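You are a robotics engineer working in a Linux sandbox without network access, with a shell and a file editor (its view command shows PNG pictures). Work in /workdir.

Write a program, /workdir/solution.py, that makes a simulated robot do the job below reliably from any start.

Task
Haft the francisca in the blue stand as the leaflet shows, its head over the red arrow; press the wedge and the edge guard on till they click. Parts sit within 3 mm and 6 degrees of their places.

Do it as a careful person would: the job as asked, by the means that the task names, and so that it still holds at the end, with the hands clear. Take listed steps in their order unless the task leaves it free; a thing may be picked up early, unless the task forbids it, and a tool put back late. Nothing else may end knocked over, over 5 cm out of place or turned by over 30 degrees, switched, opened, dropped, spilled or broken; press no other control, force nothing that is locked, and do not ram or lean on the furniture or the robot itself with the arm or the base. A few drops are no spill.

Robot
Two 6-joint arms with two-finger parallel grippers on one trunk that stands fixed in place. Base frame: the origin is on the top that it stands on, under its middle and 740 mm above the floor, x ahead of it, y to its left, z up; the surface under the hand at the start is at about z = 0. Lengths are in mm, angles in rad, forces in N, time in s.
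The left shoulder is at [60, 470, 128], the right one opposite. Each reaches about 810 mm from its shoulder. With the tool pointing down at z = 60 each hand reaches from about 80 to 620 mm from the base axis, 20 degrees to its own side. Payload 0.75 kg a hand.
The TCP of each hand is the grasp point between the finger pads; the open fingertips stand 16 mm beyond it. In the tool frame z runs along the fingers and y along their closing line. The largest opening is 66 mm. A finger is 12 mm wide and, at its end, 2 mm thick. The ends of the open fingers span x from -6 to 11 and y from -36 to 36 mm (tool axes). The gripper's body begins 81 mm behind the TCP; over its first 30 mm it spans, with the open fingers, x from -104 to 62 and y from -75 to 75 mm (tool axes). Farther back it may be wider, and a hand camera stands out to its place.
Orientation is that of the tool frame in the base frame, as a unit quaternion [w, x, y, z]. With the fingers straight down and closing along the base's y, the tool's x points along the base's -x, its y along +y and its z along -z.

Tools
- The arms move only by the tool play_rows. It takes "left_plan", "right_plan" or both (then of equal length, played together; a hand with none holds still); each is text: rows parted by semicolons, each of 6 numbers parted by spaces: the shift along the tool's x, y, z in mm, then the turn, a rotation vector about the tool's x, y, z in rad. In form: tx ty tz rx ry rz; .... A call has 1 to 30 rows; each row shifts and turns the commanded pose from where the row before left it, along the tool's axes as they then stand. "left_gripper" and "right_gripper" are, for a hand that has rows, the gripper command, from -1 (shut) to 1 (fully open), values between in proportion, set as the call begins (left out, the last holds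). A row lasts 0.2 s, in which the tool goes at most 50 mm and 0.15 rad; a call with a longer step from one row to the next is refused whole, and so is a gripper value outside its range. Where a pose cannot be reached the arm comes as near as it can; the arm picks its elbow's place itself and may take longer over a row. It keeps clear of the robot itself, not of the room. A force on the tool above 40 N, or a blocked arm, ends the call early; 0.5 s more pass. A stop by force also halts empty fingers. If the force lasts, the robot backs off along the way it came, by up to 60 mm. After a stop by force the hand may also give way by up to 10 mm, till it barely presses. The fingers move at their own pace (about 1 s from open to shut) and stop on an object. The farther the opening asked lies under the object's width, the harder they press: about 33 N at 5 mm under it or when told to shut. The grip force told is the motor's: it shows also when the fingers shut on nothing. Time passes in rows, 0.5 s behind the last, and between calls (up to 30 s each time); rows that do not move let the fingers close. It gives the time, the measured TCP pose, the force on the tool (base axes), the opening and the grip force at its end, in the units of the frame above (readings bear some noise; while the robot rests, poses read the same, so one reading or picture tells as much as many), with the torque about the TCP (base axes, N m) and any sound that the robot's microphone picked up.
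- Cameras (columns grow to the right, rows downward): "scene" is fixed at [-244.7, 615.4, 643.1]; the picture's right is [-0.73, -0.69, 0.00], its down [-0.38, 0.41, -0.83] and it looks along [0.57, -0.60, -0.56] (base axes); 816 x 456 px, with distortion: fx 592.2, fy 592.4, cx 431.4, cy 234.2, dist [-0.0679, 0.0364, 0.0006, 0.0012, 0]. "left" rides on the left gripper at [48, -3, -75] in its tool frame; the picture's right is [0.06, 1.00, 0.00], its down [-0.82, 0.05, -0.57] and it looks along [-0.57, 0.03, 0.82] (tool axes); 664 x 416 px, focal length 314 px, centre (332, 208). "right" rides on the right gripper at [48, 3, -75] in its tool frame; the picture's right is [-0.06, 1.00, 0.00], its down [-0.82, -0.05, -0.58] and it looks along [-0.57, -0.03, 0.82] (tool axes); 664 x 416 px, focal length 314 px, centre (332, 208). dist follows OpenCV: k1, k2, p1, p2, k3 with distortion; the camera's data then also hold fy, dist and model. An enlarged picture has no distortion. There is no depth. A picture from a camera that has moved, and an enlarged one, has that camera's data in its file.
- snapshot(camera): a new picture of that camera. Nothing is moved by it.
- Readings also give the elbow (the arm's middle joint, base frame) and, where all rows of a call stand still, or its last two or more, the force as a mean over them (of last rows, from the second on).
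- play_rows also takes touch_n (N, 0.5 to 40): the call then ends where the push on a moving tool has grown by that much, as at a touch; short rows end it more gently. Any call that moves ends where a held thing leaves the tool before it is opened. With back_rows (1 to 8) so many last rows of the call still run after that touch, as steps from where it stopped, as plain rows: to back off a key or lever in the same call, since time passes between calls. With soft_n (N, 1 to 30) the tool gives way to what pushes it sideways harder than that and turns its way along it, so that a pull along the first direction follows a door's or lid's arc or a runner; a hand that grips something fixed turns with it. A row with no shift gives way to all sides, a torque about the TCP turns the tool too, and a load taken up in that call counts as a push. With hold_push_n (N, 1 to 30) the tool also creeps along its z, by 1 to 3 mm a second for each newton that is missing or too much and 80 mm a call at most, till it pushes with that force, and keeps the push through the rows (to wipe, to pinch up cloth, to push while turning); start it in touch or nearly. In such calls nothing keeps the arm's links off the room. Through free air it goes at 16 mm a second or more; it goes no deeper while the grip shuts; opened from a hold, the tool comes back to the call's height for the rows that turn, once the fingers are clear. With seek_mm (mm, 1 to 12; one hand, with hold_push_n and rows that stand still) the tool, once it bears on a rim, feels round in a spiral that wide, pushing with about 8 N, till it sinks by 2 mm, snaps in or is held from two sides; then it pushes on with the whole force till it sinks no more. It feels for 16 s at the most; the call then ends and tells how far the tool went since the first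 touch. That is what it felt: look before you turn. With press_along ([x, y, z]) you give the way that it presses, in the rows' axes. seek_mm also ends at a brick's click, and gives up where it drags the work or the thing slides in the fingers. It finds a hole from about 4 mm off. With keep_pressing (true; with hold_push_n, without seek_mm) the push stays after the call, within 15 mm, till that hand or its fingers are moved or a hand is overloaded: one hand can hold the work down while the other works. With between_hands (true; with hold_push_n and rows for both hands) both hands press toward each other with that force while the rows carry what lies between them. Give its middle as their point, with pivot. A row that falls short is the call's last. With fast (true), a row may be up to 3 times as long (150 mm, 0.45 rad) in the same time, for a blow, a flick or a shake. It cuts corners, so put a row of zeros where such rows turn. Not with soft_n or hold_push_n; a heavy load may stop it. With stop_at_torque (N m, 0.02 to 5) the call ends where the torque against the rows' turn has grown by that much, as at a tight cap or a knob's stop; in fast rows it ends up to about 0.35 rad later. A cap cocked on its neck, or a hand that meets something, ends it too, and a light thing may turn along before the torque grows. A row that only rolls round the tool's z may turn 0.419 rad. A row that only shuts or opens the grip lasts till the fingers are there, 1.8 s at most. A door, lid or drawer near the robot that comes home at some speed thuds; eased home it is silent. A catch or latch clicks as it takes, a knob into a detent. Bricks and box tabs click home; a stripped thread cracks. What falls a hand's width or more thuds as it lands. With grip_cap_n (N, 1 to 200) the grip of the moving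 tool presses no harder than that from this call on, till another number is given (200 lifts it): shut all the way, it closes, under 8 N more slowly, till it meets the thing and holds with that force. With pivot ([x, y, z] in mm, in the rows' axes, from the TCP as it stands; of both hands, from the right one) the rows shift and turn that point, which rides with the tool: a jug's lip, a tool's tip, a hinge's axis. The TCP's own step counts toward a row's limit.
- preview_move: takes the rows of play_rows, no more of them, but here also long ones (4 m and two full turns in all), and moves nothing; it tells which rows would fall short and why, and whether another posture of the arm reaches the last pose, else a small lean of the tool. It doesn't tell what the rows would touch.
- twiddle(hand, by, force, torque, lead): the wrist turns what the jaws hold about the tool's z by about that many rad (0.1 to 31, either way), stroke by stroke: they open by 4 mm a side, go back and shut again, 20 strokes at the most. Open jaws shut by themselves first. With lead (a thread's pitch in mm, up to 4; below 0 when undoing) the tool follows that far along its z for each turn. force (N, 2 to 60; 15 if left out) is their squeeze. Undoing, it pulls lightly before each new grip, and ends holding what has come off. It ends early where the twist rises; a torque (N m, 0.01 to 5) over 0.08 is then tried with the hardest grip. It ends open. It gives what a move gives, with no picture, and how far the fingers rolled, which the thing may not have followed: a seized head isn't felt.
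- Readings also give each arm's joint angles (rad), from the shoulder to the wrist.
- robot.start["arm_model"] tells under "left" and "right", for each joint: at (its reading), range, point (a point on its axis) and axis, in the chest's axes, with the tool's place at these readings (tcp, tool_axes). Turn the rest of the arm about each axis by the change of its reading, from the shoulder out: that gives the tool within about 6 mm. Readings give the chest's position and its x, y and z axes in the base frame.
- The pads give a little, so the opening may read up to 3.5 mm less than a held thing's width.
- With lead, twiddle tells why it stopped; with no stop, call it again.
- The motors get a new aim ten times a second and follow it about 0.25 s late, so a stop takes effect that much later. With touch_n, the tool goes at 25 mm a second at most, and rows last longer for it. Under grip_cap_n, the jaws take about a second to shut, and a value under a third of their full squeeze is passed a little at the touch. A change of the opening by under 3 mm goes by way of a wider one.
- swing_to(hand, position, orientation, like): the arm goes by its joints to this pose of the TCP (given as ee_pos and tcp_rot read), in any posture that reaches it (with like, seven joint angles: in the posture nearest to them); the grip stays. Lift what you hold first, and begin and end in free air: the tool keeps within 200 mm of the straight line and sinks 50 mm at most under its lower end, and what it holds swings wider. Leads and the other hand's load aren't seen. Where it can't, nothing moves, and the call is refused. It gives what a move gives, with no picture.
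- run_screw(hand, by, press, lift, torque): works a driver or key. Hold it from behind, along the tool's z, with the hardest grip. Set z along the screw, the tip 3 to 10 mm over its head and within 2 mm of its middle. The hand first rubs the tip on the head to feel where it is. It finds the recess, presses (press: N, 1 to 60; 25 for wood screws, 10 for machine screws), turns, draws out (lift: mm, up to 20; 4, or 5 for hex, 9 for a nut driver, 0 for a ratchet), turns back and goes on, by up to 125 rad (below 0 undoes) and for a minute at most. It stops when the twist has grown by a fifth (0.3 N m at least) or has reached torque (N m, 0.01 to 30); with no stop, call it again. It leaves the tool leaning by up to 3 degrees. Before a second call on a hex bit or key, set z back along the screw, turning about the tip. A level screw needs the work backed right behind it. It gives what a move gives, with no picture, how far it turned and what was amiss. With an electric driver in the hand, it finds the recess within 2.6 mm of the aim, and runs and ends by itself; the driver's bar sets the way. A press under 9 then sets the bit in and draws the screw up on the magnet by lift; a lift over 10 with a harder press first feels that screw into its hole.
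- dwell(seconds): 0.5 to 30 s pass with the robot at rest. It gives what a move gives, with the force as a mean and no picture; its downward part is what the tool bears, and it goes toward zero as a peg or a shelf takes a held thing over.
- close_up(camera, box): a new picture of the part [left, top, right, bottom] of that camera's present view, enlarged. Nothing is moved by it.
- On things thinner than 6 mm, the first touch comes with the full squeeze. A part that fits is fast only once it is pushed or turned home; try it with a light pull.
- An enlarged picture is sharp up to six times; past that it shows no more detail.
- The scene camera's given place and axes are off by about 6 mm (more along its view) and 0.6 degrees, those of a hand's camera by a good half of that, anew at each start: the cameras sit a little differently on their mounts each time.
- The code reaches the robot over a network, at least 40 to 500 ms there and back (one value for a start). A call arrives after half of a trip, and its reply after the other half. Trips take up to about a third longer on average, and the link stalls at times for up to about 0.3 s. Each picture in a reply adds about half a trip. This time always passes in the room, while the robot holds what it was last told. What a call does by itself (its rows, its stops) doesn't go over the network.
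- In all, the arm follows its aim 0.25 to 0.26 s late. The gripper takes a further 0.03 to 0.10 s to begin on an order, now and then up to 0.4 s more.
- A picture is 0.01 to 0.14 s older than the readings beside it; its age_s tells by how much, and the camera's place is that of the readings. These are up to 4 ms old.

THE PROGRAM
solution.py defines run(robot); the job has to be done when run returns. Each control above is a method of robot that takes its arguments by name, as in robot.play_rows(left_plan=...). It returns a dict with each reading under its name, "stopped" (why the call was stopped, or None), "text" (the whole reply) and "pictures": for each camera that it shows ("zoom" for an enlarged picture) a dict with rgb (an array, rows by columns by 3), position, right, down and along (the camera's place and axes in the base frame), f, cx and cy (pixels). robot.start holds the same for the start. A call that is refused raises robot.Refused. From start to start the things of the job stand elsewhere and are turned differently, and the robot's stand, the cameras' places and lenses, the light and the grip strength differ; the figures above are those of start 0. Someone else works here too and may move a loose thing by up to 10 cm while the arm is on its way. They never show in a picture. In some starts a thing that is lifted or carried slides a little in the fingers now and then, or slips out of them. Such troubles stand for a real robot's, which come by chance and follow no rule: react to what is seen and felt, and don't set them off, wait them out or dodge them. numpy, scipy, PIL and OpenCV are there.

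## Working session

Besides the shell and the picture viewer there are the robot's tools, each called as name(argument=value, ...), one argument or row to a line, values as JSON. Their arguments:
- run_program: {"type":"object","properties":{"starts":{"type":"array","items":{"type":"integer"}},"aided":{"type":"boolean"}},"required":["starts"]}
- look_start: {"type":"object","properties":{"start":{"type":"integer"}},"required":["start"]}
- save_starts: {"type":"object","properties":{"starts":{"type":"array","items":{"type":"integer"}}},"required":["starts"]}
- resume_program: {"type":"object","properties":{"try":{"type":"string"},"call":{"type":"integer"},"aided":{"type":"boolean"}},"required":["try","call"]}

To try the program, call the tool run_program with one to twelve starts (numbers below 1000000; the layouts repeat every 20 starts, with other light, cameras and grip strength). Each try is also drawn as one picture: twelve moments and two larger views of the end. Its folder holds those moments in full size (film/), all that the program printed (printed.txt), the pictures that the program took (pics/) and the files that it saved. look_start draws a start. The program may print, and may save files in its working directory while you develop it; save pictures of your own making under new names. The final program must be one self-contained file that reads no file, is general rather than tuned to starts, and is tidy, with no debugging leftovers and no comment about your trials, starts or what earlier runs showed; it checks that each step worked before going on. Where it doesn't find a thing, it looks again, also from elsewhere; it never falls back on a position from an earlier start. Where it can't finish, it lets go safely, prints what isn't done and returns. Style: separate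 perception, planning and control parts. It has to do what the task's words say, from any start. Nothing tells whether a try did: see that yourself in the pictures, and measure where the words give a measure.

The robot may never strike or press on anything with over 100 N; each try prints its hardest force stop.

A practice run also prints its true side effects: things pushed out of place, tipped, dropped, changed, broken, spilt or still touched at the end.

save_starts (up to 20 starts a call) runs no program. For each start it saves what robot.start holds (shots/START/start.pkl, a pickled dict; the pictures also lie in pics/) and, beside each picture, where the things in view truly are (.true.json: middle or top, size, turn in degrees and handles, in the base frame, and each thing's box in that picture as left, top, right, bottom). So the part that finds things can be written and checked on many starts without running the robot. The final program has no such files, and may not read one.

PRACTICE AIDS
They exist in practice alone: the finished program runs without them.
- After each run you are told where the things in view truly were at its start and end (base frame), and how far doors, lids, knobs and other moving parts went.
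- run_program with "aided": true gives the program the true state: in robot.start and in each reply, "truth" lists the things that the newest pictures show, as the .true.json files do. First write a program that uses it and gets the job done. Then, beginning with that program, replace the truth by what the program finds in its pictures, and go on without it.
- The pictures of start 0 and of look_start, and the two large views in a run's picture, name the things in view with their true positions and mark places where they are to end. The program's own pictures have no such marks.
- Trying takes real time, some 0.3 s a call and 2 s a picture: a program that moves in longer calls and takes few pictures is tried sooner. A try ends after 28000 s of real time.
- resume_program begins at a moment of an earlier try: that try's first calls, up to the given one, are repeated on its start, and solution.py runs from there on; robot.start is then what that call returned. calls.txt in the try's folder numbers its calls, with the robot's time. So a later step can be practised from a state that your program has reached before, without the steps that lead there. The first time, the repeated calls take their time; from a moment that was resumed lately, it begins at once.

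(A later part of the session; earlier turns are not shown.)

```bash
cd /workdir/dev; cat src/e_world.py src/f_eyes.py
```

```text
# ======================================================================================
# What is known of the robot and the room
# ======================================================================================

class Calibration:
    """How a hand truly stands for its joint readings: a Kalman filter on its offsets.

    The state holds six joint offsets, the offset of the arm's base, that of the tool,
    and an offset of the tool that holds only near the posture at which it was seen.
    """

    SPREAD = np.r_[np.array([1.0, 1.0, 1.0, 2.5, 2.0, 3.0]) * DEG,
                   [6.0] * 3, [0.4 * DEG] * 3, [0.4] * 3, [0.3 * DEG] * 3, [0.8] * 3, [0.25 * DEG] * 3]

    def __init__(self, side):
        self.side, self.mean, self.cov = side, np.zeros(24), np.diag(self.SPREAD ** 2)

    def frames(self):
        shoulder = pose(SHOULDER[self.side])
        return step(shoulder, self.mean[6:12]) @ inv(shoulder), step(pose(), self.mean[12:18] + self.mean[18:])

    def tool(self, q):
        base, tool = self.frames()
        return base @ forward(self.side, q + self.mean[:6]) @ tool

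    def joints(self, t):
        base, tool = self.frames()
        return inverse(self.side, inv(base) @ t @ inv(tool)) - self.mean[:6]

    def slopes(self, q):
        t = self.tool(q)
        base = np.eye(6)
        base[:3, 3:] = cross(np.eye(3), t[:3, 3] - SHOULDER[self.side]).T
        own = np.kron(np.eye(2), t[:3, :3].T)
        return np.hstack([own @ jacobian(self.side, q + self.mean[:6]), own @ base, np.eye(6), np.eye(6)])

    def node(self, node, q):
        """Sets a node to the tool's pose, with its uncertainty."""
        slopes = self.slopes(q)
        node.t = node.prior = self.tool(q)
        node.info = np.linalg.inv(slopes @ self.cov @ slopes.T)

    def learn(self, node, q, covariance):
        """Takes over what a fit has made of the tool's node."""
        gain = self.cov @ self.slopes(q).T @ node.info
        self.mean = self.mean + gain @ gap(node.prior, node.t)
        self.cov = self.cov - gain @ (np.linalg.inv(node.info) - covariance) @ gain.T
        self.node(node, q)

    def travel(self, way, spread=1.0):
        """Lets the local offset fade over a way of the joints (rad)."""
        keep = np.r_[np.ones(18), np.full(6, np.exp(-way / 0.6))]
        self.mean = self.mean * keep
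        self.cov = self.cov * np.outer(keep, keep) + np.diag((1 - keep ** 2) * (spread * self.SPREAD) ** 2)


class ArmState:
    """An arm as it stands now: joint readings, true tool pose, opening, and what it holds."""

    def __init__(self, side, reading, picture):
        self.side, self.calibration, self.held, self.q = side, Calibration(side), None, None
        self.node, self.fingers = Node(pose()), [Node(pose()), Node(pose())]
        self.links = [Node(pose()), Node(pose()), self.node]
        self.tips = [Body(mesh, self.node, finger) for mesh, finger in zip(FINGER_TIPS, self.fingers)]
        self.roots = [Body(mesh, self.node, finger) for mesh, finger in zip(FINGER_ROOTS, self.fingers)]
        self.bodies = [Body(mesh, link) for mesh, link in zip(LINK_MESHES, self.links)]
        self.update(reading)
        self.told_mount = inv(forward(side, self.q)) @ camera_pose(picture)
        self.mount = Node(self.told_mount, 3, 0.3)

    def update(self, reading):
        w, x, y, z = reading[self.side + "_tcp_rot"]
        self.width = float(reading[self.side + "_gripper_width"])
        self.force = np.array(reading[self.side + "_force"], float)
        self.move(pose(reading[self.side + "_ee_pos"], Rotation.from_quat([x, y, z, w]).as_matrix()))

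    def move(self, told):
        q = inverse(self.side, told)
        if self.q is not None:
            self.calibration.travel(np.abs(q - self.q).max(), 2.5 if self.held and self.held.kind == "head" else 1.0)
        self.q = q
        self.calibration.node(self.node, q)
        self.links[0].t, self.links[1].t, _ = arm_frames(self.side, self.posture)
        for finger, sign in zip(self.fingers, (1, -1)):
            finger.t = pose((0, sign * self.width / 2, 0))

    @property
    def t(self):
        return self.node.t

    @property
    def doubt(self):
        """The spread (rad) of the tool's orientation."""
        return np.sqrt(np.diag(np.linalg.inv(self.node.info))[3:].max())

    @property
    def posture(self):
        """The joint angles at which a flawless arm would have its tool where this one's is."""
        return inverse(self.side, self.t)

    def solids(self):
        return arm_solids(self.side, self.t, self.width)

    def hold(self, part):
        """Takes a part to be between the pads, where it can slide and swivel but hardly turn otherwise."""
        part.put(part.t, [self.node])
        part.node.expect(part.node.t, 2, [0.8, 4, 0.8], PAD)
        self.held = part

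    def let_go(self):
        self.held.put(self.held.t)
        self.held = None


def arm_solids(side, tool, opening):
    half = opening / 2 + 24
    fingers = [Solid(-26, 32, -half, half, -81, -30), Solid(-12, 16, -half + 6, half - 6, -30, 16)]
    frames = (*arm_frames(side, inverse(side, tool))[:2], tool, tool)
    return [solid.moved(t) for t, solids in zip(frames, LINK_SOLIDS + (fingers,)) for solid in solids]


class Part(Body):
    """One of the things to be put together. Its pose hangs from the room, a hand or the part that carries it."""

    def __init__(self, kind, base, home, gates, out=Z):
        """Its seat is the pose home on a base, entered against out through openings at the distances in gates."""
        self.kind, self.node = kind, Node(pose())
        super().__init__(MESHES[kind], self.node)
        self.base, self.home, self.gates, self.out = base, home, gates, out
        self.paint, self.moves, self.failed_picks = self.mesh.paint[0], 0, []
        self.known = self.examined = self.fitted = False

    def put(self, t, parents=(), mm=1.0, deg=1.0):
        """Sets the part's pose in the room, from now on riding with the parents."""
        self.chain, self.known = [*parents, self.node], True
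        self.node.t = inv(chain_pose(parents)) @ t
        self.node.expect(self.node.t, mm, deg)

    def solids(self, t=None):
        return [solid.moved(self.t if t is None else t) for solid in SOLIDS[self.kind]]

    def seat(self, short=0.0):
        """The part's pose this far short of its seat, on its base as that stands or is going to."""
        pending = isinstance(self.base, Part) and not self.base.fitted
        return (self.base.seat() if pending else self.base.t) @ shifted(self.home, short * self.out)

    def twist(self):
        """How far the part is turned from its seat about its own z."""
        return gap(self.seat(), self.t)[5]

    def doubt_twist(self, deg):
        """Sets the prior's spread for the part's turn about its own z."""
        covariance = np.linalg.inv(self.node.info)
        covariance[5], covariance[:, 5], covariance[5, 5] = 0, 0, (deg * DEG) ** 2
        self.node.info = np.linalg.inv(covariance)

    def relabel(self, symmetry):
        self.node.t = self.node.t @ symmetry
        self.node.prior = self.node.prior @ symmetry
        axes = np.kron(np.eye(2), symmetry[:3, :3])
        self.node.info = axes.T @ self.node.info @ axes

    def mount(self):
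        """Takes the part to sit on its base, with the play that it has there."""
        self.put(self.seat(), self.base.chain)
        tilt = 0.8 if self.kind in ("haft", *CLICKING) else 2.0
        self.node.expect(self.node.t, 0.7 + 1.5 * self.out, [tilt, tilt, 0.8 if self.kind in CLICKING else 3])

    def accept(self):
        """Takes the part to be fitted. How an oval is turned shows too poorly from the side to be measured anew."""
        self.fitted = True
        if self.kind in OVALS:
            self.doubt_twist(0.7)
            self.node.prior = self.node.prior @ pose(rot=rot_z(self.twist()))


def assembly(stand):
    """The parts in the leaflet's order."""
    def on_haft(kind, z, levels):
        return Part(kind, haft, pose((0, 0, z)), [level - z - MESHES[kind].low[2] for level in levels])
    haft = Part("haft", stand, pose((0, 0, -44), rot_z(-np.pi / 2)), [60.0])
    sleeves = [on_haft(kind, z, (HAFT_TIP, HAFT_SHOULDER)) for kind, z in (("ring", 75), ("grip", 127), ("ring", 179))]
    collar, head, wedge = (on_haft(kind, z, [HAFT_TIP]) for kind, z in (("collar", 249.5), ("head", 263.5), ("wedge", 287)))
    return [haft, *sleeves, collar, head, wedge, Part("guard", head, pose((116, 0, 39), rot_y(np.pi / 2)), [19.0], X)]


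class World:
    def __init__(self, reading, pictures):
        self.arms = {side: ArmState(side, reading, pictures[side]) for side in HANDS}
        self.scene = Node(camera_pose(pictures["scene"]), 10, 0.8)
        self.stand, self.leaflet, self.unknown, self.sounds = Node(pose()), None, [], []
        self.fixtures = [Body(mesh, self.stand) for mesh in FIXTURES.values()]
        self.trunk, self.keep_outs = Body(TRUNK_MESH), WIDE_KEEP_OUTS
        self.parts = assembly(self.fixtures[0])

    def update(self, reading):
        for arm in self.arms.values():
            arm.update(reading)

    def known_parts(self, but=()):
        return [part for part in self.parts if part.known and part not in but]

    def fitted_parts(self):
        return [part for part in self.parts if part.fitted]

    def bodies(self):
        return self.known_parts() + self.fixtures

    def explained(self, paint, but=()):
        """The known things that could be taken for a part of this paint, or hide it."""
        return self.known_parts(but) + [Body(ARROW, self.stand)] * int(paint == RED)

    def fixture_solids(self):
        return [solid.moved(self.stand.t) for solid in FIXTURE_SOLIDS]

    def fixed_solids(self):
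        leaflet = [solid.moved(self.leaflet.t) for solid in LEAFLET_SOLIDS] if self.leaflet else []
        return [TABLE, *WALLS, *TRUNK, *ARM_BASES, *self.keep_outs, *leaflet, *self.fixture_solids()]

    def ground(self, points):
        """The height of the table or fixture under each point."""
        heights = np.zeros(len(points))
        for solid in self.fixture_solids():
            top = solid.t[2, 3] + solid.half[2]
            heights = np.maximum(heights, top * (solid.distance(points * [1, 1, 0] + (top - 1) * Z) < 0))
        return heights

    def solids(self, but=()):
        return self.fixed_solids() + self.unknown + [s for part in self.known_parts(but) for s in part.solids()]

    def blockers(self, camera):
        """What may stand in a camera's sight, other than the things of the job."""
        found = [self.trunk] + ([self.leaflet] if self.leaflet else [])
        for side, arm in self.arms.items():
            found += arm.tips + arm.roots + (arm.bodies[:2] if side == camera else arm.bodies)
        return found


def camera_pose(picture):
    u, _, v = np.linalg.svd(np.c_[picture["right"], picture["down"], picture["along"]])
    return pose(picture["position"], u @ v)


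# ======================================================================================
# Perception: taking pictures and measuring in them
# ======================================================================================

class Eyes:
    """Takes pictures, and keeps the table's colour as each camera sees it."""

    SPOTS = spread(0, 500, -440, 440, 0, 26, 45)

    def __init__(self, robot, world):
        self.robot, self.world, self.samples = robot, world, {camera: np.zeros((0, 3)) for camera in (*HANDS, "scene")}

    def chain(self, camera):
        arm = self.world.arms.get(camera)
        return [arm.node, arm.mount] if arm else [self.world.scene]

    def view(self, camera, picture=None):
        picture = picture or self.robot.snapshot(camera=camera)["pictures"][camera]
        arm = self.world.arms.get(camera)
        if arm:
            arm.move(camera_pose(picture) @ inv(arm.told_mount))
        view = View(picture, self.chain(camera), self.world.blockers(camera))
        if len(self.samples[camera]) < 2500:
            spots = self.SPOTS[self.world.ground(self.SPOTS) == 0]
            u, v = np.rint(view.project(spots[view.shows(spots)])[0]).astype(int).T
            self.samples[camera] = np.vstack([self.samples[camera], colours(view.smooth[v, u])])
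        view.table = np.median(self.samples[camera], 0) if len(self.samples[camera]) else np.zeros(3)
        return view

    def zoom(self, camera, points, border=15.0):
        """An enlarged view of these points with a border (mm) round them."""
        lens = self.robot.start["pictures"][camera]
        size = np.array(lens["rgb"].shape[1::-1])
        local = apply(inv(chain_pose(self.chain(camera))), points)
        pixels = local[:, :2] / np.maximum(local[:, 2:], 10) * lens["f"] + [lens["cx"], lens["cy"]]
        span = np.ptp(pixels, axis=0) + 2 * border * lens["f"] / max(local[:, 2].mean(), 10)
        half = size / 2 * np.clip((span / size).max(), 1 / 5, 1)
        middle = np.clip((pixels.min(0) + pixels.max(0)) / 2, half, size - half)
        corners = [int(v) for v in (*(middle - half), *(middle + half))]
        return self.view(camera, self.robot.close_up(camera=camera, box=corners)["pictures"]["zoom"])

    def learn(self, fit):
        """Takes what a fit says of the hands into their calibration."""
        for arm in self.world.arms.values():
            if arm.node in fit.free:
                arm.calibration.learn(arm.node, arm.q, fit.covariance(arm.node))

    def find_mount(self, side, view):
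        """Finds how a hand's camera sits from where its finger tips show."""
        arm = self.world.arms[side]
        shift, _, _ = best_shift(view, arm.tips, 30)
        arm.mount.t = step(arm.mount.t, np.r_[-shift / view.f * 80, 0, 0, 0, 0])
        Fit([view], arm.tips, [arm.mount], (4, 2, 1))

    def locate_hand(self, side, view):
        """Finds a hand's true pose from the fixtures in its camera's view, and tells whether that worked."""
        arm, fixtures = self.world.arms[side], self.world.fixtures
        doubt = arm.doubt
        for span in ([3 * doubt] if doubt > 0.6 * DEG else []) + [2 * DEG]:
            rolls = np.arange(-span, span, 1.5 * DEG) if span > 2 * DEG else [0.0]
            shift, roll, _ = best_shift(view, fixtures, view.f * span * 1.1, rolls, self.world.known_parts())
            turn = view.t[:3, :3] @ [shift[1] / view.f, -shift[0] / view.f, -roll]
            arm.node.t = turned(arm.node.t, turn, view.t[:3, 3])
        fit = Fit([view], fixtures, [arm.node], (10, 5, 2.5, 1.5), self.world.known_parts())
        good = fit.support() > 0.45 and fit.seen() > 100
        if good:
            self.learn(fit)
        arm.calibration.node(arm.node, arm.q)
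        return good

    def measure(self, views, bodies, nodes):
        """Fits the bodies, the fixtures and the first view's fingers, with these nodes and the cameras free to move."""
        cameras = list(dict.fromkeys(view.chain[0] for view in views))
        tips = [tip for arm in self.world.arms.values() if arm.node is cameras[0] and views[1:] for tip in arm.tips]
        return Fit(views, bodies + self.world.fixtures + tips, cameras + nodes, (5, 3, 1.5, 1), self.world.known_parts())


def blind_line(fit, views, part, bases, point, way):
    """The line, across a part's way in, along which the views do not tell how it stands to its bases; else None."""
    info, flat = 0.02 * np.eye(3), np.eye(3) - np.outer(way, way)
    for view in views:
        if min(fit.found(view, [part], point, 120), fit.found(view, bases, point, 70)) > 25:
            sight = unit(point - view.t[:3, 3])
            info += np.eye(3) - np.outer(sight, sight)
    spreads, lines = np.linalg.eigh(flat @ np.linalg.inv(info) @ flat)
    return lines[:, -1] if spreads[-1] > 5 else None
```

```bash
cd /workdir/dev; cat src/f_find.py
```

```text
# ======================================================================================
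# Perception: finding the things
# ======================================================================================

def frame(x0, x1, y0, y1, z, nx, ny):
    return np.vstack([spread(x0, x1, y0, y1, z, nx, 2), spread(x0, x1, y0, y1, z, 2, ny)])


STAND_MARKS = [(BLUE, 2, spread(-38, 38, -85, 30, 8, 3, 6)), (RED, 1, spread(0, 0, -88, -52, 8, 1, 4)),
               (WOOD, 1, frame(-62, 62, -127, 72, 0, 4, 6)),
               (WOOD, -1, frame(-60, 70, 150, 330, 10, 4, 5)), (WOOD, 0.5, frame(-84, 94, 126, 354, 0, 4, 5)),
               (WOOD, -1, frame(-80, 70, -395, -225, 10, 4, 5)), (WOOD, 0.5, frame(-104, 94, -419, -201, 0, 4, 5))]
LEAFLET_MARKS = [(PAPER, 1, apply(PANEL, frame(-198, 198, 14, 280, 0, 10, 7)[:, [0, 2, 1]])),
                 (PAPER, -1, apply(PANEL, frame(-226, 226, -16, 309, 0, 10, 7)[:, [0, 2, 1]]))]
HALF_CIRCLE = rot_z(np.linspace(-90, 90, 9) * DEG)[:, :, 0]
FOOT_MARKS = [(WOOD, -1, np.vstack([HALF_CIRCLE[1:-1] * 48 + z * Z for z in (8, 22, 36)])),
              (WOOD, 1, np.vstack([HALF_CIRCLE * 56, spread(0, 0, -56, 56, 25, 1, 2)]))]


def best_place(views, marks, xs, ys, yaws):
    """The place on the table at which marks of given paints agree best with the views, and how well (to 1)."""
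    places, layers, found = np.array(list(itertools.product(xs, ys, [0.0]))), [], []
    for view in views:
        clear = ~covered(view, view.blockers, 6)
        layers += [(view, (np.float32(view.paints[paint]) * 2 - 1) * clear * weight, clear * abs(weight), points)
                   for paint, weight, points in marks]
    for yaw in yaws:
        score = sum(view.sample(layer, places[:, None] + points @ rot_z(yaw).T).mean(1) for view, layer, _, points in layers)
        found.append((score.max(), pose(places[score.argmax()], rot_z(yaw))))
    score, t = max(found, key=first)
    return score / (0.3 + sum(view.sample(clear, apply(t, points)).mean() for view, _, clear, points in layers)), t


def set_on_table(node, t, mm, deg):
    node.t = t
    node.expect(t, [mm, mm, 0.1], [0.02, 0.02, deg])


def without(view, body):
    other = copy.copy(view)
    other.blockers = [blocker for blocker in view.blockers if blocker.mesh is not body.mesh]
    return other


def find_stand(world, views):
    """Finds the stand with its boards in views of the scene camera, which is first set right by the trunk's foot."""
    bare, camera = [without(view, world.trunk) for view in views], world.scene
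    camera.t = camera.prior
    eye = camera.t[:3, 3]
    score, foot = best_place(bare, FOOT_MARKS, range(-60, 61, 3), range(-60, 61, 3), [np.arctan2(eye[1], eye[0])])
    if score > 0.3:
        camera.t = turned(camera.t, log_rot(turn_onto(foot[:3, 3] - eye, -eye)), eye)
    score, t = best_place(views, STAND_MARKS, range(120, 560, 9), range(-250, 260, 9), np.arange(-40, 41, 2.5) * DEG)
    set_on_table(world.stand, t, 20, 3)
    Fit(views, world.fixtures, [world.stand], (12, 6))
    fit = Fit(bare, [*world.fixtures, Body(TRUNK_FOOT)], [world.stand, camera], (8, 5, 3))
    return score > 0.3 and fit.support() > 0.35


def find_leaflet(world, views):
    yaws = np.arange(-150, -29, 5) * DEG
    score, t = best_place(views, LEAFLET_MARKS, range(250, 700, 12), range(-500, 510, 12), yaws)
    if score > 0.3:
        world.leaflet = Body(LEAFLET, Node(t))
        set_on_table(world.leaflet.chain[0], t, 20, 4)
        Fit(views, [world.leaflet], world.leaflet.chain, (20, 10, 5))
    return score > 0.3


LYING, ON_END = rot_x(np.pi / 2), rot_y(np.pi / 2)
RESTS = {"haft": [LYING, LYING @ rot_z(np.pi)], "ring": [np.eye(3), LYING], "grip": [np.eye(3), LYING],
         "collar": [np.eye(3), LYING], "head": [LYING, LYING.T], "wedge": [LYING, LYING.T],
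         "guard": [np.eye(3), LYING, ON_END]}


def shift_grid(reach, spacing, heights):
    steps = np.arange(-reach, reach + 0.1, spacing)
    return np.array(list(itertools.product(steps, steps, heights)), float)


def lay(mesh, patches, rot, middle, shifts):
    """The best of the shifted places for a mesh that is turned so and rests near the table, with its score."""
    t = pose(middle - rot @ mesh.middle, rot)
    lowest = apply(t, mesh.v)[:, 2].min()
    t[2, 3] += np.clip(lowest, 0, 24) - lowest
    score = sum(patch.sums(patch.evidence, mesh, t, shifts) for patch in patches)
    score -= 1e6 * (np.clip(lowest, 0, 24) + shifts[:, 2] < -2.5)
    return score.max(), shifted(t, shifts[score.argmax()])


def best_lie(kind, patches, point):
    """The pose in which a part's silhouettes fit the patches best: as it would rest, or tilted from there."""
    mesh, near = MESHES[kind], shift_grid(6, 1.5, (-4, -2, 0, 2, 4))
    wide = shift_grid(3 * int(8 + mesh.radius / 15), 3, (0, 4, 9, 15))
    yaws = np.arange(0, 360 if kind in PLACES else 180, 15) * DEG
    found = []
    for rest in RESTS[kind]:
        _, t = max((lay(mesh, patches, rot_z(yaw) @ rest, point * [1, 1, -9], wide) for yaw in yaws), key=first)
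        best = lay(mesh, patches, t[:3, :3], apply(t, mesh.middle), near)
        for axes, angles, share in (([Z], (8, 4), 1.0), ([X, Y, Z], (20, 10, 5), 0.95)):
            for angle in angles:
                for _ in range(4):
                    t = best[1]
                    tried = max((lay(mesh, patches, exp_rot(sign * axis * angle * DEG) @ t[:3, :3],
                                     apply(t, mesh.middle), near) for axis in axes for sign in (1, -1)), key=first)
                    if tried[0] <= best[0] + 1:
                        break
                    best = tried
            found.append((best[0] - (1 - share) * abs(best[0]), best[1]))
    return max(found, key=first)


class Finder:
    """Gathers views of the table and finds the missing parts in them by colour, outline and edges."""

    def __init__(self, world):
        self.world, self.wide, self.close, self.tried = world, [], [], []
        self.loose, self.blobs = functools.cache(self.unexplained), functools.cache(self.find_blobs)

    def missing(self):
        return [part for part in self.world.parts if not part.known]

    def unexplained(self, view, paint):
        """Where a view shows a paint that no known part accounts for."""
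        return (view.paints[paint] > 0.5) & ~covered(view, self.world.explained(paint), 3.5)

    def find_blobs(self, view):
        """Paint and place (at the height of a low part) of the unexplained blots, the largest first."""
        free, found = ~covered(view, [self.world.leaflet] if self.world.leaflet else [], 4), []
        for paint in sorted({part.paint for part in self.missing()}):
            mask = np.uint8(self.loose(view, paint) & free)
            count, labels = cv2.connectedComponents(cv2.morphologyEx(mask, cv2.MORPH_CLOSE, np.ones((4, 4))))
            areas, us, vs = (np.bincount(labels[rows, columns], weights, count) for weights in (None, columns, rows))
            for k in np.nonzero(areas > 12)[0]:
                point = view.on_level(np.array([us[k], vs[k]]) / areas[k], 18)
                area = areas[k] * (view.project(point)[1] / view.f) ** 2
                if 70 < area < 12000 and -110 < point[0] < 680 and abs(point[1]) < 600:
                    found.append((area, paint, point))
        return [(paint, point) for _, paint, point in sorted(found, key=first, reverse=True)]

    def votes(self, paint, points):
        """For each wide view and point: how much of the paint lies round it, or -1 where it is out of sight."""
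        found = []
        for view in self.wide:
            table = cv2.integral(np.uint8(self.loose(view, paint)))
            pixels, depth = view.project(points)
            half = 20 * view.f / np.maximum(depth, 50)[:, None]
            (u0, v0), (u1, v1) = (np.clip(pixels + s * half, 0, view.size).astype(int).T for s in (-1, 1))
            share = (table[v1, u1] + table[v0, u0] - table[v0, u1] - table[v1, u0]) / (4 * half[:, 0] ** 2)
            found.append(np.where(view.shows(points, self.world.known_parts()) & (depth < 1200), share, -1))
        return np.array(found)

    def sightings(self):
        """The blots that the views agree on: paint, point, and the views that show it."""
        found = []
        for view in self.wide[::-1]:
            for paint, point in self.blobs(view):
                if any(paint == other and np.linalg.norm(point - at) < 20 for other, at, _ in found):
                    continue
                points = view.on_level(view.project(point)[0], np.arange(6.0, 62, 5))
                votes = self.votes(paint, points)
                k = np.where(votes < 0, 0, np.sqrt(np.abs(votes)) - 0.2).sum(0).argmax()
                views = [other for other, vote in zip(self.wide, votes[:, k]) if vote > 0.05]
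                if len(views) > 0.55 * (votes[:, k] >= 0).sum():
                    found.append((paint, points[k], views))
        return found

    def sharpest(self, point, views):
        """Up to four views of a point, from unlike sides and enlarged where there are such."""
        def room(view):
            pixel, depth = view.project(point)
            return view.f / depth * view.inside(pixel, 22 * view.f / depth) + 0.01
        rest = [max([view] + [near for near in self.close if near.chain == view.chain], key=room) for view in views]
        chosen = []
        while rest and len(chosen) < 4:
            view = max(rest, key=lambda v: np.sqrt(room(v)) * min([1.0] + [parting(point, v, c) for c in chosen]))
            rest.remove(view)
            chosen.append(view)
        return chosen

    def identify(self, paint, point, views):
        """Tries the missing parts of a paint at a point, and notes the one that fits."""
        world, parts = self.world, {part.kind: part for part in self.missing() if part.paint == paint}
        kinds = [kind for kind, mesh in MESHES.items() if mesh.paint[0] == paint and (kind in parts or kind not in PLACES)]
        radius = max(MESHES[kind].radius for kind in kinds) * 1.2 + 45
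        patches = [Patch(view, point, radius, paint, world.explained(paint), world.known_parts()) for view in views]
        found = [(*best_lie(kind, patches, point), kind) for kind in kinds]
        for kind in set(kinds) & set(PLACES):
            t = world.stand.t @ PLACES[kind]
            if np.linalg.norm(apply(t, MESHES[kind].middle) - point) < MESHES[kind].radius:
                found.append((sum(patch.sums(patch.evidence, MESHES[kind], t, np.zeros((1, 3)))[0] for patch in patches), t, kind))
        _, t, kind = max(found, key=first)
        fill, seen = np.array([patch.agreement(MESHES[kind], t) for patch in patches]).T
        if kind not in parts or np.sort(seen)[-2] < 0.5 or fill @ seen < 0.5 * seen.sum():
            return False
        part, cameras = parts[kind], list(dict.fromkeys(view.chain[0] for view in views))
        part.put(t, mm=2.5, deg=7)
        best_guess(views, part, [t], world.bodies(), cameras)
        turn_spine(part, views)
        self.loose.cache_clear()
        self.blobs.cache_clear()
        return True

    def solve(self):
        """Places all missing parts that the views tell enough about. Returns the sightings that are left."""
        while self.missing():
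            left = self.sightings()
            for paint, point, views in left:
                tried = any(count == len(views) and np.linalg.norm(point - at) < 15 for at, count in self.tried)
                if not tried and max(parting(point, a, b) for a in views for b in views) > 18 * DEG:
                    if self.identify(paint, point, self.sharpest(point, views)):
                        break
                    self.tried.append((point, len(views)))
            else:
                return left
        return []


def parting(point, a, b):
    """The angle between two views of a point."""
    return angle_between(a.t[:3, 3] - point, b.t[:3, 3] - point)


RIVETS = np.array([[(x + dx, 7.5, 7 + dz) for dx in range(-3, 4) for dz in range(-2, 3)] for x in (-36, 0, 36)])


def spine_evidence(guard, views):
    """Above 0 where the yellow rivets show on the side that is taken for the guard's spine."""
    evidence = 0.5 * guard.t[2, 2]
    for view in views:
        eye = unit(apply(inv(guard.t), view.t[:3, 3]))
        yellow = np.clip(view.table[1] - colours(view.smooth)[..., 1] - 0.1, 0, 0.4)
        for sign in (1, -1):
            rivets = view.sample(yellow, apply(guard.t, RIVETS * [1, np.sign(eye[1]), sign]))
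            evidence += sign * rivets.max(1).sum() * min(2 * abs(eye[1]), 1)
    return evidence


def turn_spine(guard, views):
    """Turns the guard's model over where the views tell so: its outline is the same both ways up."""
    if guard.kind == "guard" and spine_evidence(guard, views) < 0:
        guard.put(guard.t @ HALF_TURNS[2], mm=2, deg=5)


def rolls(part):
    """The poses that a part may have if it is an oval tube, which looks much alike when rolled."""
    return [part.t @ pose(rot=rot_z(a * DEG)) for a in ((0, 45, 90, 135) if part.kind in TUBES else (0,))]


def slips(part, tool):
    """The poses into which a part may have slid or turned between the pads."""
    pad, gripped = apply(tool, PAD), tool @ part.node.prior
    return [shifted(turned(gripped, tool[:3, 1] * angle * DEG, pad), tool[:3, :3] @ [x, 0, z])
            for angle in (0, 12, -12, 25, -25, 40, -40) for x in (0, 8, -8) for z in (0, 8, -8)]


def misfits(part):
    """The poses that a part may have on its base: caught on the way in, or the guard swung with the head."""
    if part.kind == "guard":
        return [part.base.t @ pose(rot=rot_z(a * DEG)) @ part.home for a in (0, 2, -2, 4, -4, 6, -6, 9, -9)]
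    return [part.seat(short) for short in np.arange(0, part.gates[0] + 1, 8)]


def best_guess(views, part, guesses, others, cameras=(), favour=0.03):
    """Fits a part from each guess and leaves it at the fit that the views bear out best, favouring the first."""
    found, starts, node = [], [camera.t for camera in cameras], part.node
    for k, t in enumerate(guesses):
        node.t = node.prior = inv(chain_pose(part.chain[:-1])) @ t
        score = likeness(Fit(views, [part], [node, *cameras], (7, 4, 2, 1.2), others, 160), part, others)
        found.append((score + favour * (k == 0), score, node.t, node.t if k else node.prior))
        for camera, start in zip(cameras, starts):
            camera.t = start
    _, score, node.t, node.prior = max(found, key=first)
    return score


def lay_flat(world, part):
    """Sets a part down flat where it is nearly so, has even ground and leans on no other part."""
    t, mesh = part.t, part.mesh
    ups = [t[:3, 2], unit(Z - t[2, 2] * t[:3, 2])] if part.kind in TUBES else t[:3, :3].T
    up = max((axis * np.sign(axis[2]) for axis in ups), key=lambda axis: axis[2])
    flat = turned(t, log_rot(turn_onto(up, Z)), apply(t, mesh.middle))
    points = apply(flat, mesh.v)
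    ground = world.ground(points)
    rise = ground.max() - points[:, 2].min()
    others = [solid for other in world.known_parts([part]) for solid in other.solids()]
    if (angle_between(up, Z) * mesh.radius < 5.5 and np.ptp(ground) < 1 and abs(rise) < 7
            and clearance(apply(t, PART_POINTS[part.kind]), others) > 3):
        part.put(shifted(flat, rise * Z), mm=[3, 3, 0.3], deg=[0.5, 0.5, 8])
```

```bash
cd /workdir/dev; cat src/g_plan.py src/h_grasp.py
```

```text
# ======================================================================================
# Planning
# ======================================================================================

def finger_points():
    """Points on the finger at +y, as it stands when shut."""
    sections = [(16, -1, 8.8, 0, 1.3), (-34, -16, 19.3, 3.4, 21.7), (-49, -26, 32, 2.5, 26), (-81, -22, 25, 2.5, 26)]
    z, *limits = np.array(sections[::-1]).T
    points = []
    for at in (16, 12, 8, 3, -2, -8, -14, -21, -28, -35, -42, -49, -59, -70):
        x0, x1, y0, y1 = (np.interp(at, z, limit) for limit in limits)
        points += [(x, y, at) for x in np.linspace(x0, x1, 3 if at > -25 else 4) for y in (y0, y1)]
    return np.array(points)


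FINGER_POINTS = finger_points()
LINK_POINTS = [np.vstack([solid.surface(spacing) for solid in solids])
               for solids, spacing in ((UPPER_ARM_SOLIDS[1:], 45), (FOREARM_SOLIDS, 40), (GRIPPER_SOLIDS, 19))]
PART_POINTS = {kind: np.vstack([solid.surface(10) for solid in solids]) for kind, solids in SOLIDS.items()}
FAR = 30.0


def distances(points, solids, far=FAR):
    """Each point's least distance from the solids, up to far."""
    flat = points.reshape(-1, 3)
    least = np.full(len(flat), far)
    columns, low, high = np.ascontiguousarray(flat.T), flat.min(0), flat.max(0)
    for solid in solids:
        reach = np.abs(solid.t[:3, :3]) @ solid.half + far
        a, b = solid.t[:3, 3] - reach, solid.t[:3, 3] + reach
        if (a < high).all() and (b > low).all():
            near = np.nonzero((columns[2] < b[2]) & (columns[1] > a[1]) & (columns[1] < b[1])
                              & (columns[0] > a[0]) & (columns[0] < b[0]) & (columns[2] > a[2]))[0]
            least[near] = np.minimum(least[near], solid.distance(flat[near]))
    return least.reshape(points.shape[:-1])


def clearance(points, solids, far=FAR):
    return distances(points, solids, far).min(-1)


def hand_clearance(tools, opening, solids, fine=False):
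    """The room left round a hand. In fine work a little room at the finger tips counts for more."""
    finger = FINGER_POINTS + np.multiply.outer(opening, Y / 2)[..., None, :]
    gain = np.interp(FINGER_POINTS[:, 2], [-30, 12], [1.2, 4]) if fine else 1.0
    room = np.minimum(*((distances(apply(tools, finger * [1, s, 1]), solids) * gain).min(-1) for s in (1, -1)))
    return np.minimum(room, clearance(apply(tools, LINK_POINTS[2]), solids))


def arm_clearance(side, q, opening, solids, load=None, fine=False):
    """The room left round a whole arm, with the points of its load (tool axes), in these postures."""
    upper, fore, tool = arm_frames(side, q)
    links = np.concatenate([apply(upper, LINK_POINTS[0]), apply(fore, LINK_POINTS[1])], -2)
    room = np.minimum(hand_clearance(tool, opening, solids, fine), clearance(links, solids, FAR + 5) - 5)
    front = LINK_POINTS[2][LINK_POINTS[2][:, 2] > -150]
    if load is not None:
        room = np.minimum(room, clearance(apply(tool, load), solids))
        front = np.vstack([front, load[::4]])
    own = np.minimum(clearance(apply(inv(fore) @ tool, front), FOREARM_SOLIDS[:2]) * 3,
                     clearance(apply(inv(upper) @ tool, front), UPPER_ARM_SOLIDS))
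    return np.where(joint_room(q) < 0, -FAR, np.minimum(room, own))


def line(a, b, spacing=10.0):
    """Poses on the straight way from a to b, both included."""
    turn = log_rot(a[:3, :3].T @ b[:3, :3])
    count = int(max(np.linalg.norm(b[:3, 3] - a[:3, 3]), 200 * np.linalg.norm(turn)) / spacing) + 2
    return np.array([pose(a[:3, 3] + s * (b[:3, 3] - a[:3, 3]), a[:3, :3] @ exp_rot(s * turn))
                     for s in np.linspace(0, 1, count)])


def joint_line(a, b, spacing=0.05):
    return np.linspace(a, b, int(np.abs((b - a) * [1, 1, 0.8, 0.5, 0.5, 0.4]).max() / spacing) + 2)


def smooth(q):
    """Whether the joints follow a row of near poses without a leap or a limit."""
    return joint_room(q).min() >= 0 and np.abs(np.diff(q, axis=0)).max(initial=0) < 0.22


class Router:
    """Finds a way of one arm, in its joints, that keeps clear of the solids."""

    MARGIN = 27.0
    SHIFTS = np.array([np.outer(np.arange(0, 161, 10), unit(d)) for d in itertools.product((-1, 0, 1), repeat=3) if any(d)])

    def __init__(self, side, opening, solids, load=None):
        self.room = functools.partial(arm_clearance, side, opening=opening, solids=solids, load=load)
        self.side, self.random = side, np.random.default_rng(0)

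    def free(self, a, b):
        """Whether a leg keeps the margin, which shrinks to the room that there is at the way's ends."""
        q = joint_line(a, b)
        need = np.min([room - 1 + 60 * np.abs(q - end).max(1) for end, room in self.ends], 0)
        return bool((self.room(q) >= np.minimum(need, self.margin)).all())

    def route(self, start, goal):
        start = np.clip(start, JOINT_LOW, JOINT_HIGH)
        for self.margin, legs in ((self.MARGIN, 0), (16.0, 0), (16.0, 3)):
            out, into = self.way_out(start, legs), self.way_out(goal, legs)[::-1]
            a, b = out[-1], into[0]
            self.ends = list(zip((a, b), self.room(np.array([a, b]))))
            corners = [a, b] if self.free(a, b) else self.search(a, b)
            if corners:
                corners = out[:-1] + self.shorten(corners) + into[1:]
                return np.vstack([joint_line(a, b) for a, b in zip(corners, corners[1:])])
        return None

    def way_out(self, q, legs):
        """Postures that lead from a tight spot to more room, in straight legs that lose hardly any."""
        path = [q]
        for _ in range(legs):
            ways = inverse(self.side, shifted(forward(self.side, path[-1]), self.SHIFTS))
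            rooms = self.room(ways.reshape(-1, 6)).reshape(ways.shape[:2])
            able = np.minimum.accumulate(rooms, 1) > rooms[:, :1] - 1.5
            able &= np.maximum.accumulate(np.abs(np.diff(ways, axis=1, prepend=ways[:, :1])).max(2), 1) < 0.22
            merit = np.where(able, np.minimum(rooms, self.MARGIN), -np.inf) - 0.05 * np.arange(rooms.shape[1])
            k, steps = np.unravel_index(merit.argmax(), merit.shape)
            path += list(ways[k, 1:steps + 1])
        return path

    def search(self, start, goal):
        """Grows a tree from either end, at first by lifting and backing the hand, till they meet."""
        trees = [[[start]], [[goal]]]
        hints = [(k, inverse(self.side, shifted(t, up * Z - back * t[:3, 2])))
                 for up, back in ((90, 0), (40, 70), (180, 40), (0, 120), (260, 0))
                 for k, t in enumerate(forward(self.side, np.array([start, goal])))]
        for n in range(400):
            k, q = hints[n] if n < len(hints) else (n % 2, None)
            branch = trees[k][0]
            if q is None:
                branch = trees[k][self.random.integers(len(trees[k]))]
                q = branch[-1] + self.random.normal(size=6) * [0.35, 0.3, 0.35, 0.7, 0.5, 0.7]
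            q = np.clip(q, JOINT_LOW, JOINT_HIGH)
            if self.room(q[None])[0] < self.margin or not self.free(branch[-1], q):
                continue
            trees[k].append(branch + [q])
            for other in sorted(trees[1 - k], key=lambda path: np.abs(path[-1] - q).sum())[:3]:
                if self.free(q, other[-1]):
                    return (trees[k][-1] + other[::-1])[::1 - 2 * k]
        return None

    def shorten(self, corners):
        kept, i = [corners[0]], 0
        while i < len(corners) - 1:
            i = next(j for j in range(len(corners) - 1, i, -1) if j == i + 1 or self.free(corners[i], corners[j]))
            kept.append(corners[i])
        return kept


LEAST_ROOM = 2.0


def pinches(kind):
    """Where the pads may hold a part: point, closing direction, width, how deep in the jaws, cost."""
    if kind == "head":
        return ([((x, 0, 28), Y, 17.9 - 0.124 * x, deep, abs(x - 44) / 15 + (6 - deep) / 10)
                 for x in (44, 50, 56) for deep in (0, 3, 6)] + [((40, 0, 25), Z, 26, deep, 2.0) for deep in (-4, 0)])
    if kind == "wedge":
        return ([((0, 0, 37), Y, 6.3, 0, 0.0)]
                + [((0, y, 36), X, 20, deep, 1.0 - deep / 8) for y in (-4, 0, 4) for deep in (-5, 0)])
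    if kind == "guard":
        return ([((x, 0, z), Y, 14.8, 0, abs(x) / 15 + z / 10) for x in (-20, 0, 20) for z in (0, 5)]
                + [((x, y, 0), Z, 27.6, 0, 2.0 + abs(x) / 15) for x in (-20, 0, 20) for y in (-4, 4)])
    a, b = MESHES[kind].high[:2] if kind != "haft" else (15, 10.9)
    spots = {"haft": [(z, deep, abs(z - 150) / 40 + (8 - deep) / 10) for z in (90, 120, 150, 180, 228) for deep in (8, 2)],
             "ring": [(s * z, deep, cost) for z, deep, cost in ((4.3, 1, 0), (4.5, 0, 0.8), (5.8, 0, 2.5)) for s in (1, -1)],
             "collar": [(z, deep, abs(z) / 12 + (2 - deep) / 2) for z in (-9, -3, 3, 9) for deep in (2, -1)],
             "grip": [(z, deep, abs(z) / 30 + (5 - deep) / 5) for z in (-36, -18, 0, 18, 36) for deep in (5, 0)]}[kind]
    rolling = {"haft": 8.0, "ring": 0.0}.get(kind, 3.0)
    return [((0, 0, z), rot_z(turn)[:, 0], 2 * np.hypot(a * np.cos(turn), b * np.sin(turn)), deep,
             cost + rolling * np.sin(2 * turn) ** 6 + 0.8 * np.sin(2 * turn) ** 2 + 0.2 * np.cos(turn) ** 2)
            for turn in np.arange(12) * 15 * DEG for z, deep, cost in spots]


@functools.cache
def grasps(kind):
    """Tool poses in a part's frame at which it can be held, with their widths and costs."""
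    quarter = np.array([0, 12, 24, 34, 45, 55, 68, 80] + [37] * (kind == "ring"))
    angles = np.unique(np.r_[quarter, 180 - quarter, 180 + quarter, 360 - quarter, 90, 270] % 360) * DEG
    tools, widths, costs = [], [], []
    for point, closing, width, deep, cost in pinches(kind):
        for y in (closing, -closing):
            x = Z if abs(y[2]) < 0.9 else X
            tools.append(pose(point, np.c_[x, y, cross(x, y)] @ rot_y(angles)) @ pose(deep * Z - PAD))
            widths += [width] * len(angles)
            costs += [cost] * len(angles)
    tools, widths, costs = np.vstack(tools), np.array(widths), np.array(costs)
    fits = hand_clearance(tools, widths + 7, SOLIDS[kind]) > 1.5
    return tools[fits], widths[fits], costs[fits]


def crowding(room):
    """The cost of working with this much room."""
    return np.where(room < LEAST_ROOM, np.inf, np.maximum(18 - room, 0) / 6 + np.maximum(6 - room, 0) * 1.5)


def awkwardness(q):
    return np.where(joint_room(q) < 0, np.inf, np.maximum(0.25 - joint_room(q), 0) * 4)


def screen(side, tools, opening, solids):
    """The cost of each tool pose taken by itself."""
    cost = awkwardness(inverse(side, tools))
    able = np.isfinite(cost)
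    if able.any():
        cost[able] += crowding(hand_clearance(tools[able], opening[able], solids, True))
    return cost


def way_room(side, corners, opening, solids):
    """The least room on the tool's straight ways from corner to corner, and their cost."""
    q = inverse(side, np.vstack([line(a, b, 12) for a, b in zip(corners, corners[1:])]))
    room = arm_clearance(side, q, opening, solids, fine=True).min() if smooth(q) else -FAR
    return room, awkwardness(q).max() + crowding(room)


class Carry:
    """A hand, its grasp of a part (as turned by one of its symmetries) and the goal: a spot, or else its seat."""

    def __init__(self, part, spot, side=None, symmetry=None, grasp=None, width=0.0):
        self.part, self.spot, self.side, self.symmetry, self.grasp, self.width = part, spot, side, symmetry, grasp, width
        self.opening, self.back, self.lean, self.cost = OPEN, 0.0, pose(), np.inf

    @property
    def gates(self):
        return self.part.gates if self.spot is None else []

    @property
    def hover(self):
        return (self.gates or [10.0])[0] + 30

    @property
    def out(self):
        """The direction from which the part comes to its goal."""
        return self.goal(1)[:3, 3] - self.goal(0)[:3, 3]

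    def goal(self, short):
        """The part's pose this far short of its goal."""
        return self.part.seat(short) if self.spot is None else shifted(self.spot, short * Z)

    def tool(self, short):
        return self.goal(short) @ (self.lean if short < min(self.gates, default=0) - 15 else pose()) @ self.grasp

    def mouth(self, t):
        """Points of the part's leading end, for a pose of it."""
        return apply(t, [(x, 0, self.part.mesh.low[2]) for x in ((-40, 40) if self.part.kind == "guard" else (0,))])

    def miss(self):
        """How far the part is short of its goal, how far its leading end is off the way there, and its turn."""
        goal, out = self.goal(0), self.out
        shifts = self.mouth(self.part.t) - self.mouth(goal)
        return shifts.mean(0) @ out, np.linalg.norm(cross(shifts, out), axis=1).max(), distance(goal, self.part.t)[1]

    def threaded(self):
        """Whether the part is so far on its tight stretch of the haft that drawing it back could pull the haft out."""
        short, off, _ = self.miss()
        return self.part.kind in ("head", *TUBES) and self.spot is None and short < self.gates[-1] - 18 and off < 10

    def pick_corners(self, start):
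        tool = start @ self.grasp
        return [tool @ pose(-self.back * Z), tool, shifted(tool, (self.back + 20) * Z)]

    def place_corners(self):
        return [self.tool(self.hover), self.tool(max(min(self.gates, default=0) - 16, 0)), self.tool(0),
                self.tool(0) @ pose(-self.back * Z)]

    def pick_room(self, start, solids):
        return way_room(self.side, self.pick_corners(start), self.opening, solids)

    def place_room(self, solids):
        return way_room(self.side, self.place_corners(), self.width + 10, solids)

    def choose_approach(self, start, solids):
        """Settles how wide the hand opens and from how far it comes. Returns the cost of the whole carry."""
        found = [(np.inf, 0.0, OPEN)]
        for self.back, cost in ((50.0, 0.0), (28.0, 1.0)):
            cost += self.place_room(solids)[1] if min(found)[0] > 3 else np.inf
            for self.opening, extra in ((self.width + 22, 0.0), (self.width + 11, 0.7)) if cost < np.inf else ():
                found.append((cost + extra + self.pick_room(start, solids)[1], self.back, self.opening))
        cost, self.back, self.opening = min(found)
        return cost

    def choose_lean(self, solids):
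        """Lets a ring lean within its play where that gives the hand more room. Returns the room."""
        found = []
        for angle in (0, 2, -2, 4, -4) if self.part.kind == "ring" and self.gates else (0,):
            self.lean = pose(rot=exp_rot(self.grasp[:3, 1] * angle * DEG))
            room = self.place_room(solids)[0]
            found.append((min(room, 12) - abs(angle) / 2, room, self.lean))
        _, room, self.lean = max(found, key=first)
        return room


def distrust(part, side, tools):
    """The cost of picking a part up much as in a carry that has failed."""
    return sum(1.5 * ((tools[..., :3, :3] * tool[:3, :3]).sum((-2, -1)) > 2.85)
               * (np.linalg.norm(tools[..., :3, 3] - tool[:3, 3], axis=-1) < 35)
               for hand, tool in part.failed_picks if hand == side)


def plan_carry(part, start, spot, solids, limit=np.inf):
    """The best hand and grasp that pick a part up at start and take it to a spot or its seat, or None."""
    (tools, widths, costs), options, blank = grasps(part.kind), [], Carry(part, spot)
    for side in HANDS:
        picks = costs + awkwardness(inverse(side, start @ tools)) + distrust(part, side, start @ tools)
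        able = np.nonzero((picks < limit) & ((start @ tools)[:, 2, 2] < -0.1))[0]
        picks[able] += screen(side, start @ tools[able], widths[able] + 10, solids)
        able = able[picks[able] < limit]
        for symmetry in SYMMETRIES[part.kind]:
            holds = symmetry @ tools[able]
            cost = picks[able] + screen(side, blank.goal(0) @ holds, widths[able] + 10, solids)
            cost += awkwardness(inverse(side, blank.goal(blank.hover) @ holds))
            options += [(c, side, symmetry, i) for c, i in zip(cost, able) if c < limit]
    best = None
    for rough, side, symmetry, i in sorted(options, key=first)[:60]:
        if best and rough > best.cost + 0.5:
            break
        carry = Carry(part, spot, side, symmetry, symmetry @ tools[i], widths[i])
        carry.cost = costs[i] + distrust(part, side, start @ tools[i]) + carry.choose_approach(start @ symmetry, solids)
        if carry.cost < (best.cost if best else limit):
            best = carry
    return best


class Planner:
    """Chooses the next thing to carry: a part to its seat, or one that is awkward or in the way to a better spot."""

    EASY = 5.5
    STAGES = {"haft": [LYING], "ring": [np.eye(3)], "grip": [np.eye(3)], "collar": [np.eye(3)],
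              "head": [LYING, LYING.T], "wedge": [LYING], "guard": [np.eye(3), ON_END]}

    def __init__(self, world):
        self.world = world

    def later(self, part):
        return self.world.parts[self.world.parts.index(part) + 1:]

    def solids_at_turn(self, part, but=None):
        """The solids as they will stand when a part's turn has come."""
        earlier = self.world.parts[:self.world.parts.index(part)]
        return (self.world.fixed_solids() + [s for p in earlier for s in p.solids(p.t if p.fitted else p.seat())]
                + [s for p in self.later(part) if p is not but for s in p.solids()])

    def direct(self, part, start=None, but=None, limit=np.inf):
        return plan_carry(part, part.t if start is None else start, None, self.solids_at_turn(part, but), limit)

    def blockers(self, part):
        """The later parts that lie on a part or on its way into its seat."""
        poses = [*shifted(part.t, np.outer(np.arange(8, 70, 8), Z)), *line(part.seat(part.gates[0] + 30), part.seat())]
        points = apply(np.array(poses), PART_POINTS[part.kind]).reshape(-1, 3)
        return [other for other in self.later(part) if other.kind not in PLACES and clearance(points, other.solids()) < 3]

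    def spots(self, part, solids):
        """Some free spots of the table within easy reach, those near the part first."""
        world, grid = self.world, spread(40, 560, -440, 440, 25, 27, 45)
        room = distances(grid, solids, 110.0)
        reach = np.min([np.abs(np.linalg.norm(grid - SHOULDER[side], axis=1) - 400) for side in HANDS], 0)
        merit = np.minimum(room, 60 + part.mesh.radius) - np.maximum(reach - 50, 0) / 2 - np.linalg.norm(grid - part.t[:3, 3], axis=1) / 30
        able = (room > 30) & (world.ground(grid) == 0) & (np.linalg.norm(grid - world.stand.t[:3, 3], axis=1) > 140)
        found = []
        for spot in grid[able][np.argsort(-merit[able])]:
            if len(found) < 8 and all(np.linalg.norm(spot - other) > 80 for other in found):
                found.append(spot * [1, 1, 0])
        return found

    def set_downs(self, part, rests):
        """Poses in which a part can be set down on the table."""
        yaws = np.array([0, 90, 45, 135, 180, 270, 225, 315])[:8 if part.kind in PLACES else 4] * DEG
        solids = [solid for solid in self.world.solids([part]) if solid is not TABLE]
        for spot, rest, yaw in itertools.product(self.spots(part, solids), rests, yaws):
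            rot = rot_z(yaw) @ rest
            t = pose(spot - rot @ part.mesh.middle * [1, 1, 0] - (part.mesh.v @ rot[2]).min() * Z, rot)
            points = apply(t, PART_POINTS[part.kind])
            if clearance(points, solids) > 10 and points[:, 0].min() > -20:
                yield t

    def staging(self, part, limit=np.inf):
        """The carry to a spot from which the part is easiest to fit, if both moves cost less than limit."""
        best, solids = None, self.world.solids([part])
        for count, spot in enumerate(self.set_downs(part, self.STAGES[part.kind])):
            carry = plan_carry(part, part.t, spot, solids, limit)
            onward = carry and self.direct(part, spot, limit=limit)
            if onward:
                best, limit = carry, max(carry.cost, onward.cost)
            if best and limit < self.EASY - 2.5 + count / 8:
                break
        return best

    def find_spot(self, carry):
        """Gives a carry a spot that suits the grasp as it is: in a steady pose, or else as the part is held."""
        part, solids = carry.part, self.world.solids([carry.part])
        steady = [rest @ symmetry[:3, :3] for rest in self.STAGES[part.kind] for symmetry in SYMMETRIES[part.kind]]
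        for rests, drop in ((steady, 0), (steady, 6), ([part.t[:3, :3]], 0), (steady, 14), ([part.t[:3, :3]], 14)):
            for spot in self.set_downs(part, rests):
                carry.spot = shifted(spot, drop * Z)
                if carry.place_room(solids)[0] > 5:
                    return True
        return False

    def choose_ring(self, part):
        """Gives the first of the rings' seats to the ring that is easier to fit there."""
        for other in self.later(part):
            if other.kind == part.kind:
                costs = [self.direct(part, t, other) for t in (part.t, other.t)]
                if costs[1] and (not costs[0] or costs[1].cost < costs[0].cost - 0.5):
                    for name in ("node", "chain", "examined", "moves"):
                        vars(part)[name], vars(other)[name] = vars(other)[name], vars(part)[name]

    def next_carry(self, part):
        """The carry that brings a part nearer to its seat, or None."""
        direct, blockers = self.direct(part), self.blockers(part)
        cost = direct.cost if direct else np.inf
        if cost < self.EASY and not blockers:
            return direct
        near = [other for other in self.later(part) if other.kind not in PLACES and other not in blockers
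                and min(clearance(t[None, :3, 3], other.solids(), 200.0) for t in (part.t, part.seat())) < 160]
        blockers += [other for other in near if self.direct(part, but=other, limit=cost - 1.5)]
        for other in blockers + [part] + (near if direct is None else []):
            carry = other.moves < 2 + 2 * (direct is None) and self.staging(other, cost - 1 if other is part else np.inf)
            if carry:
                return carry
        return direct


def camera_tools(arm, target, ranges, pitches, headings):
    """Tool poses from which a hand's camera has the target a little above the finger tips' line."""
    rots = tool_rot(*np.array(list(itertools.product(headings, pitches))).T)
    sight = arm.mount.t[:3, :3] @ unit([0, -0.2, 1])
    return np.vstack([pose(target - rots @ (arm.mount.t[:3, 3] + r * sight), rots) for r in ranges])


def viewpoints(arm, sights, solids, across=None, along=None, rise=0.0, ranges=(190, 240, 300)):
    """Tool poses for looking at some points, best first: clear, across or along a line, and from high enough."""
    target, side = np.mean(sights, 0), arm.side
    tools = camera_tools(arm, target, ranges, np.arange(35, 101, 13) * DEG, np.arange(-180, 180, 15) * DEG)
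    q = inverse(side, tools)
    tools, q = tools[joint_room(q) > 0.05], q[joint_room(q) > 0.05]
    if not len(q):
        return []
    room = arm_clearance(side, q, OPEN, solids)
    tools, q, room = tools[room > 18], q[room > 18], room[room > 18]
    if not len(q):
        return []
    eyes = (tools @ arm.mount.t)[:, :3, 3]
    rays = np.array(sights)[None] - eyes[:, None]
    between = eyes[:, None, None] + rays[:, :, None] * np.linspace(0.2, 0.85, 14)[:, None]
    spans = np.linalg.norm(target - eyes, axis=1)
    cost = 4 * (clearance(between, [solid for solid in solids if solid is not UNSEEN_THINGS]) < 3).mean(1)
    cost += (FAR - room) / 12 + spans / 300 + awkwardness(q) + 0.1 * np.abs(q - arm.posture).sum(1)
    cost += 6 * np.maximum(rise - (eyes - target)[:, 2] / spans, 0) * (rise > 0)
    for direction, weight in ((across, 3), (along, -4)):
        if direction is not None:
            cost += weight * ((target - eyes) @ unit(direction) / spans) ** 2
    return list(tools[np.argsort(cost)])
```

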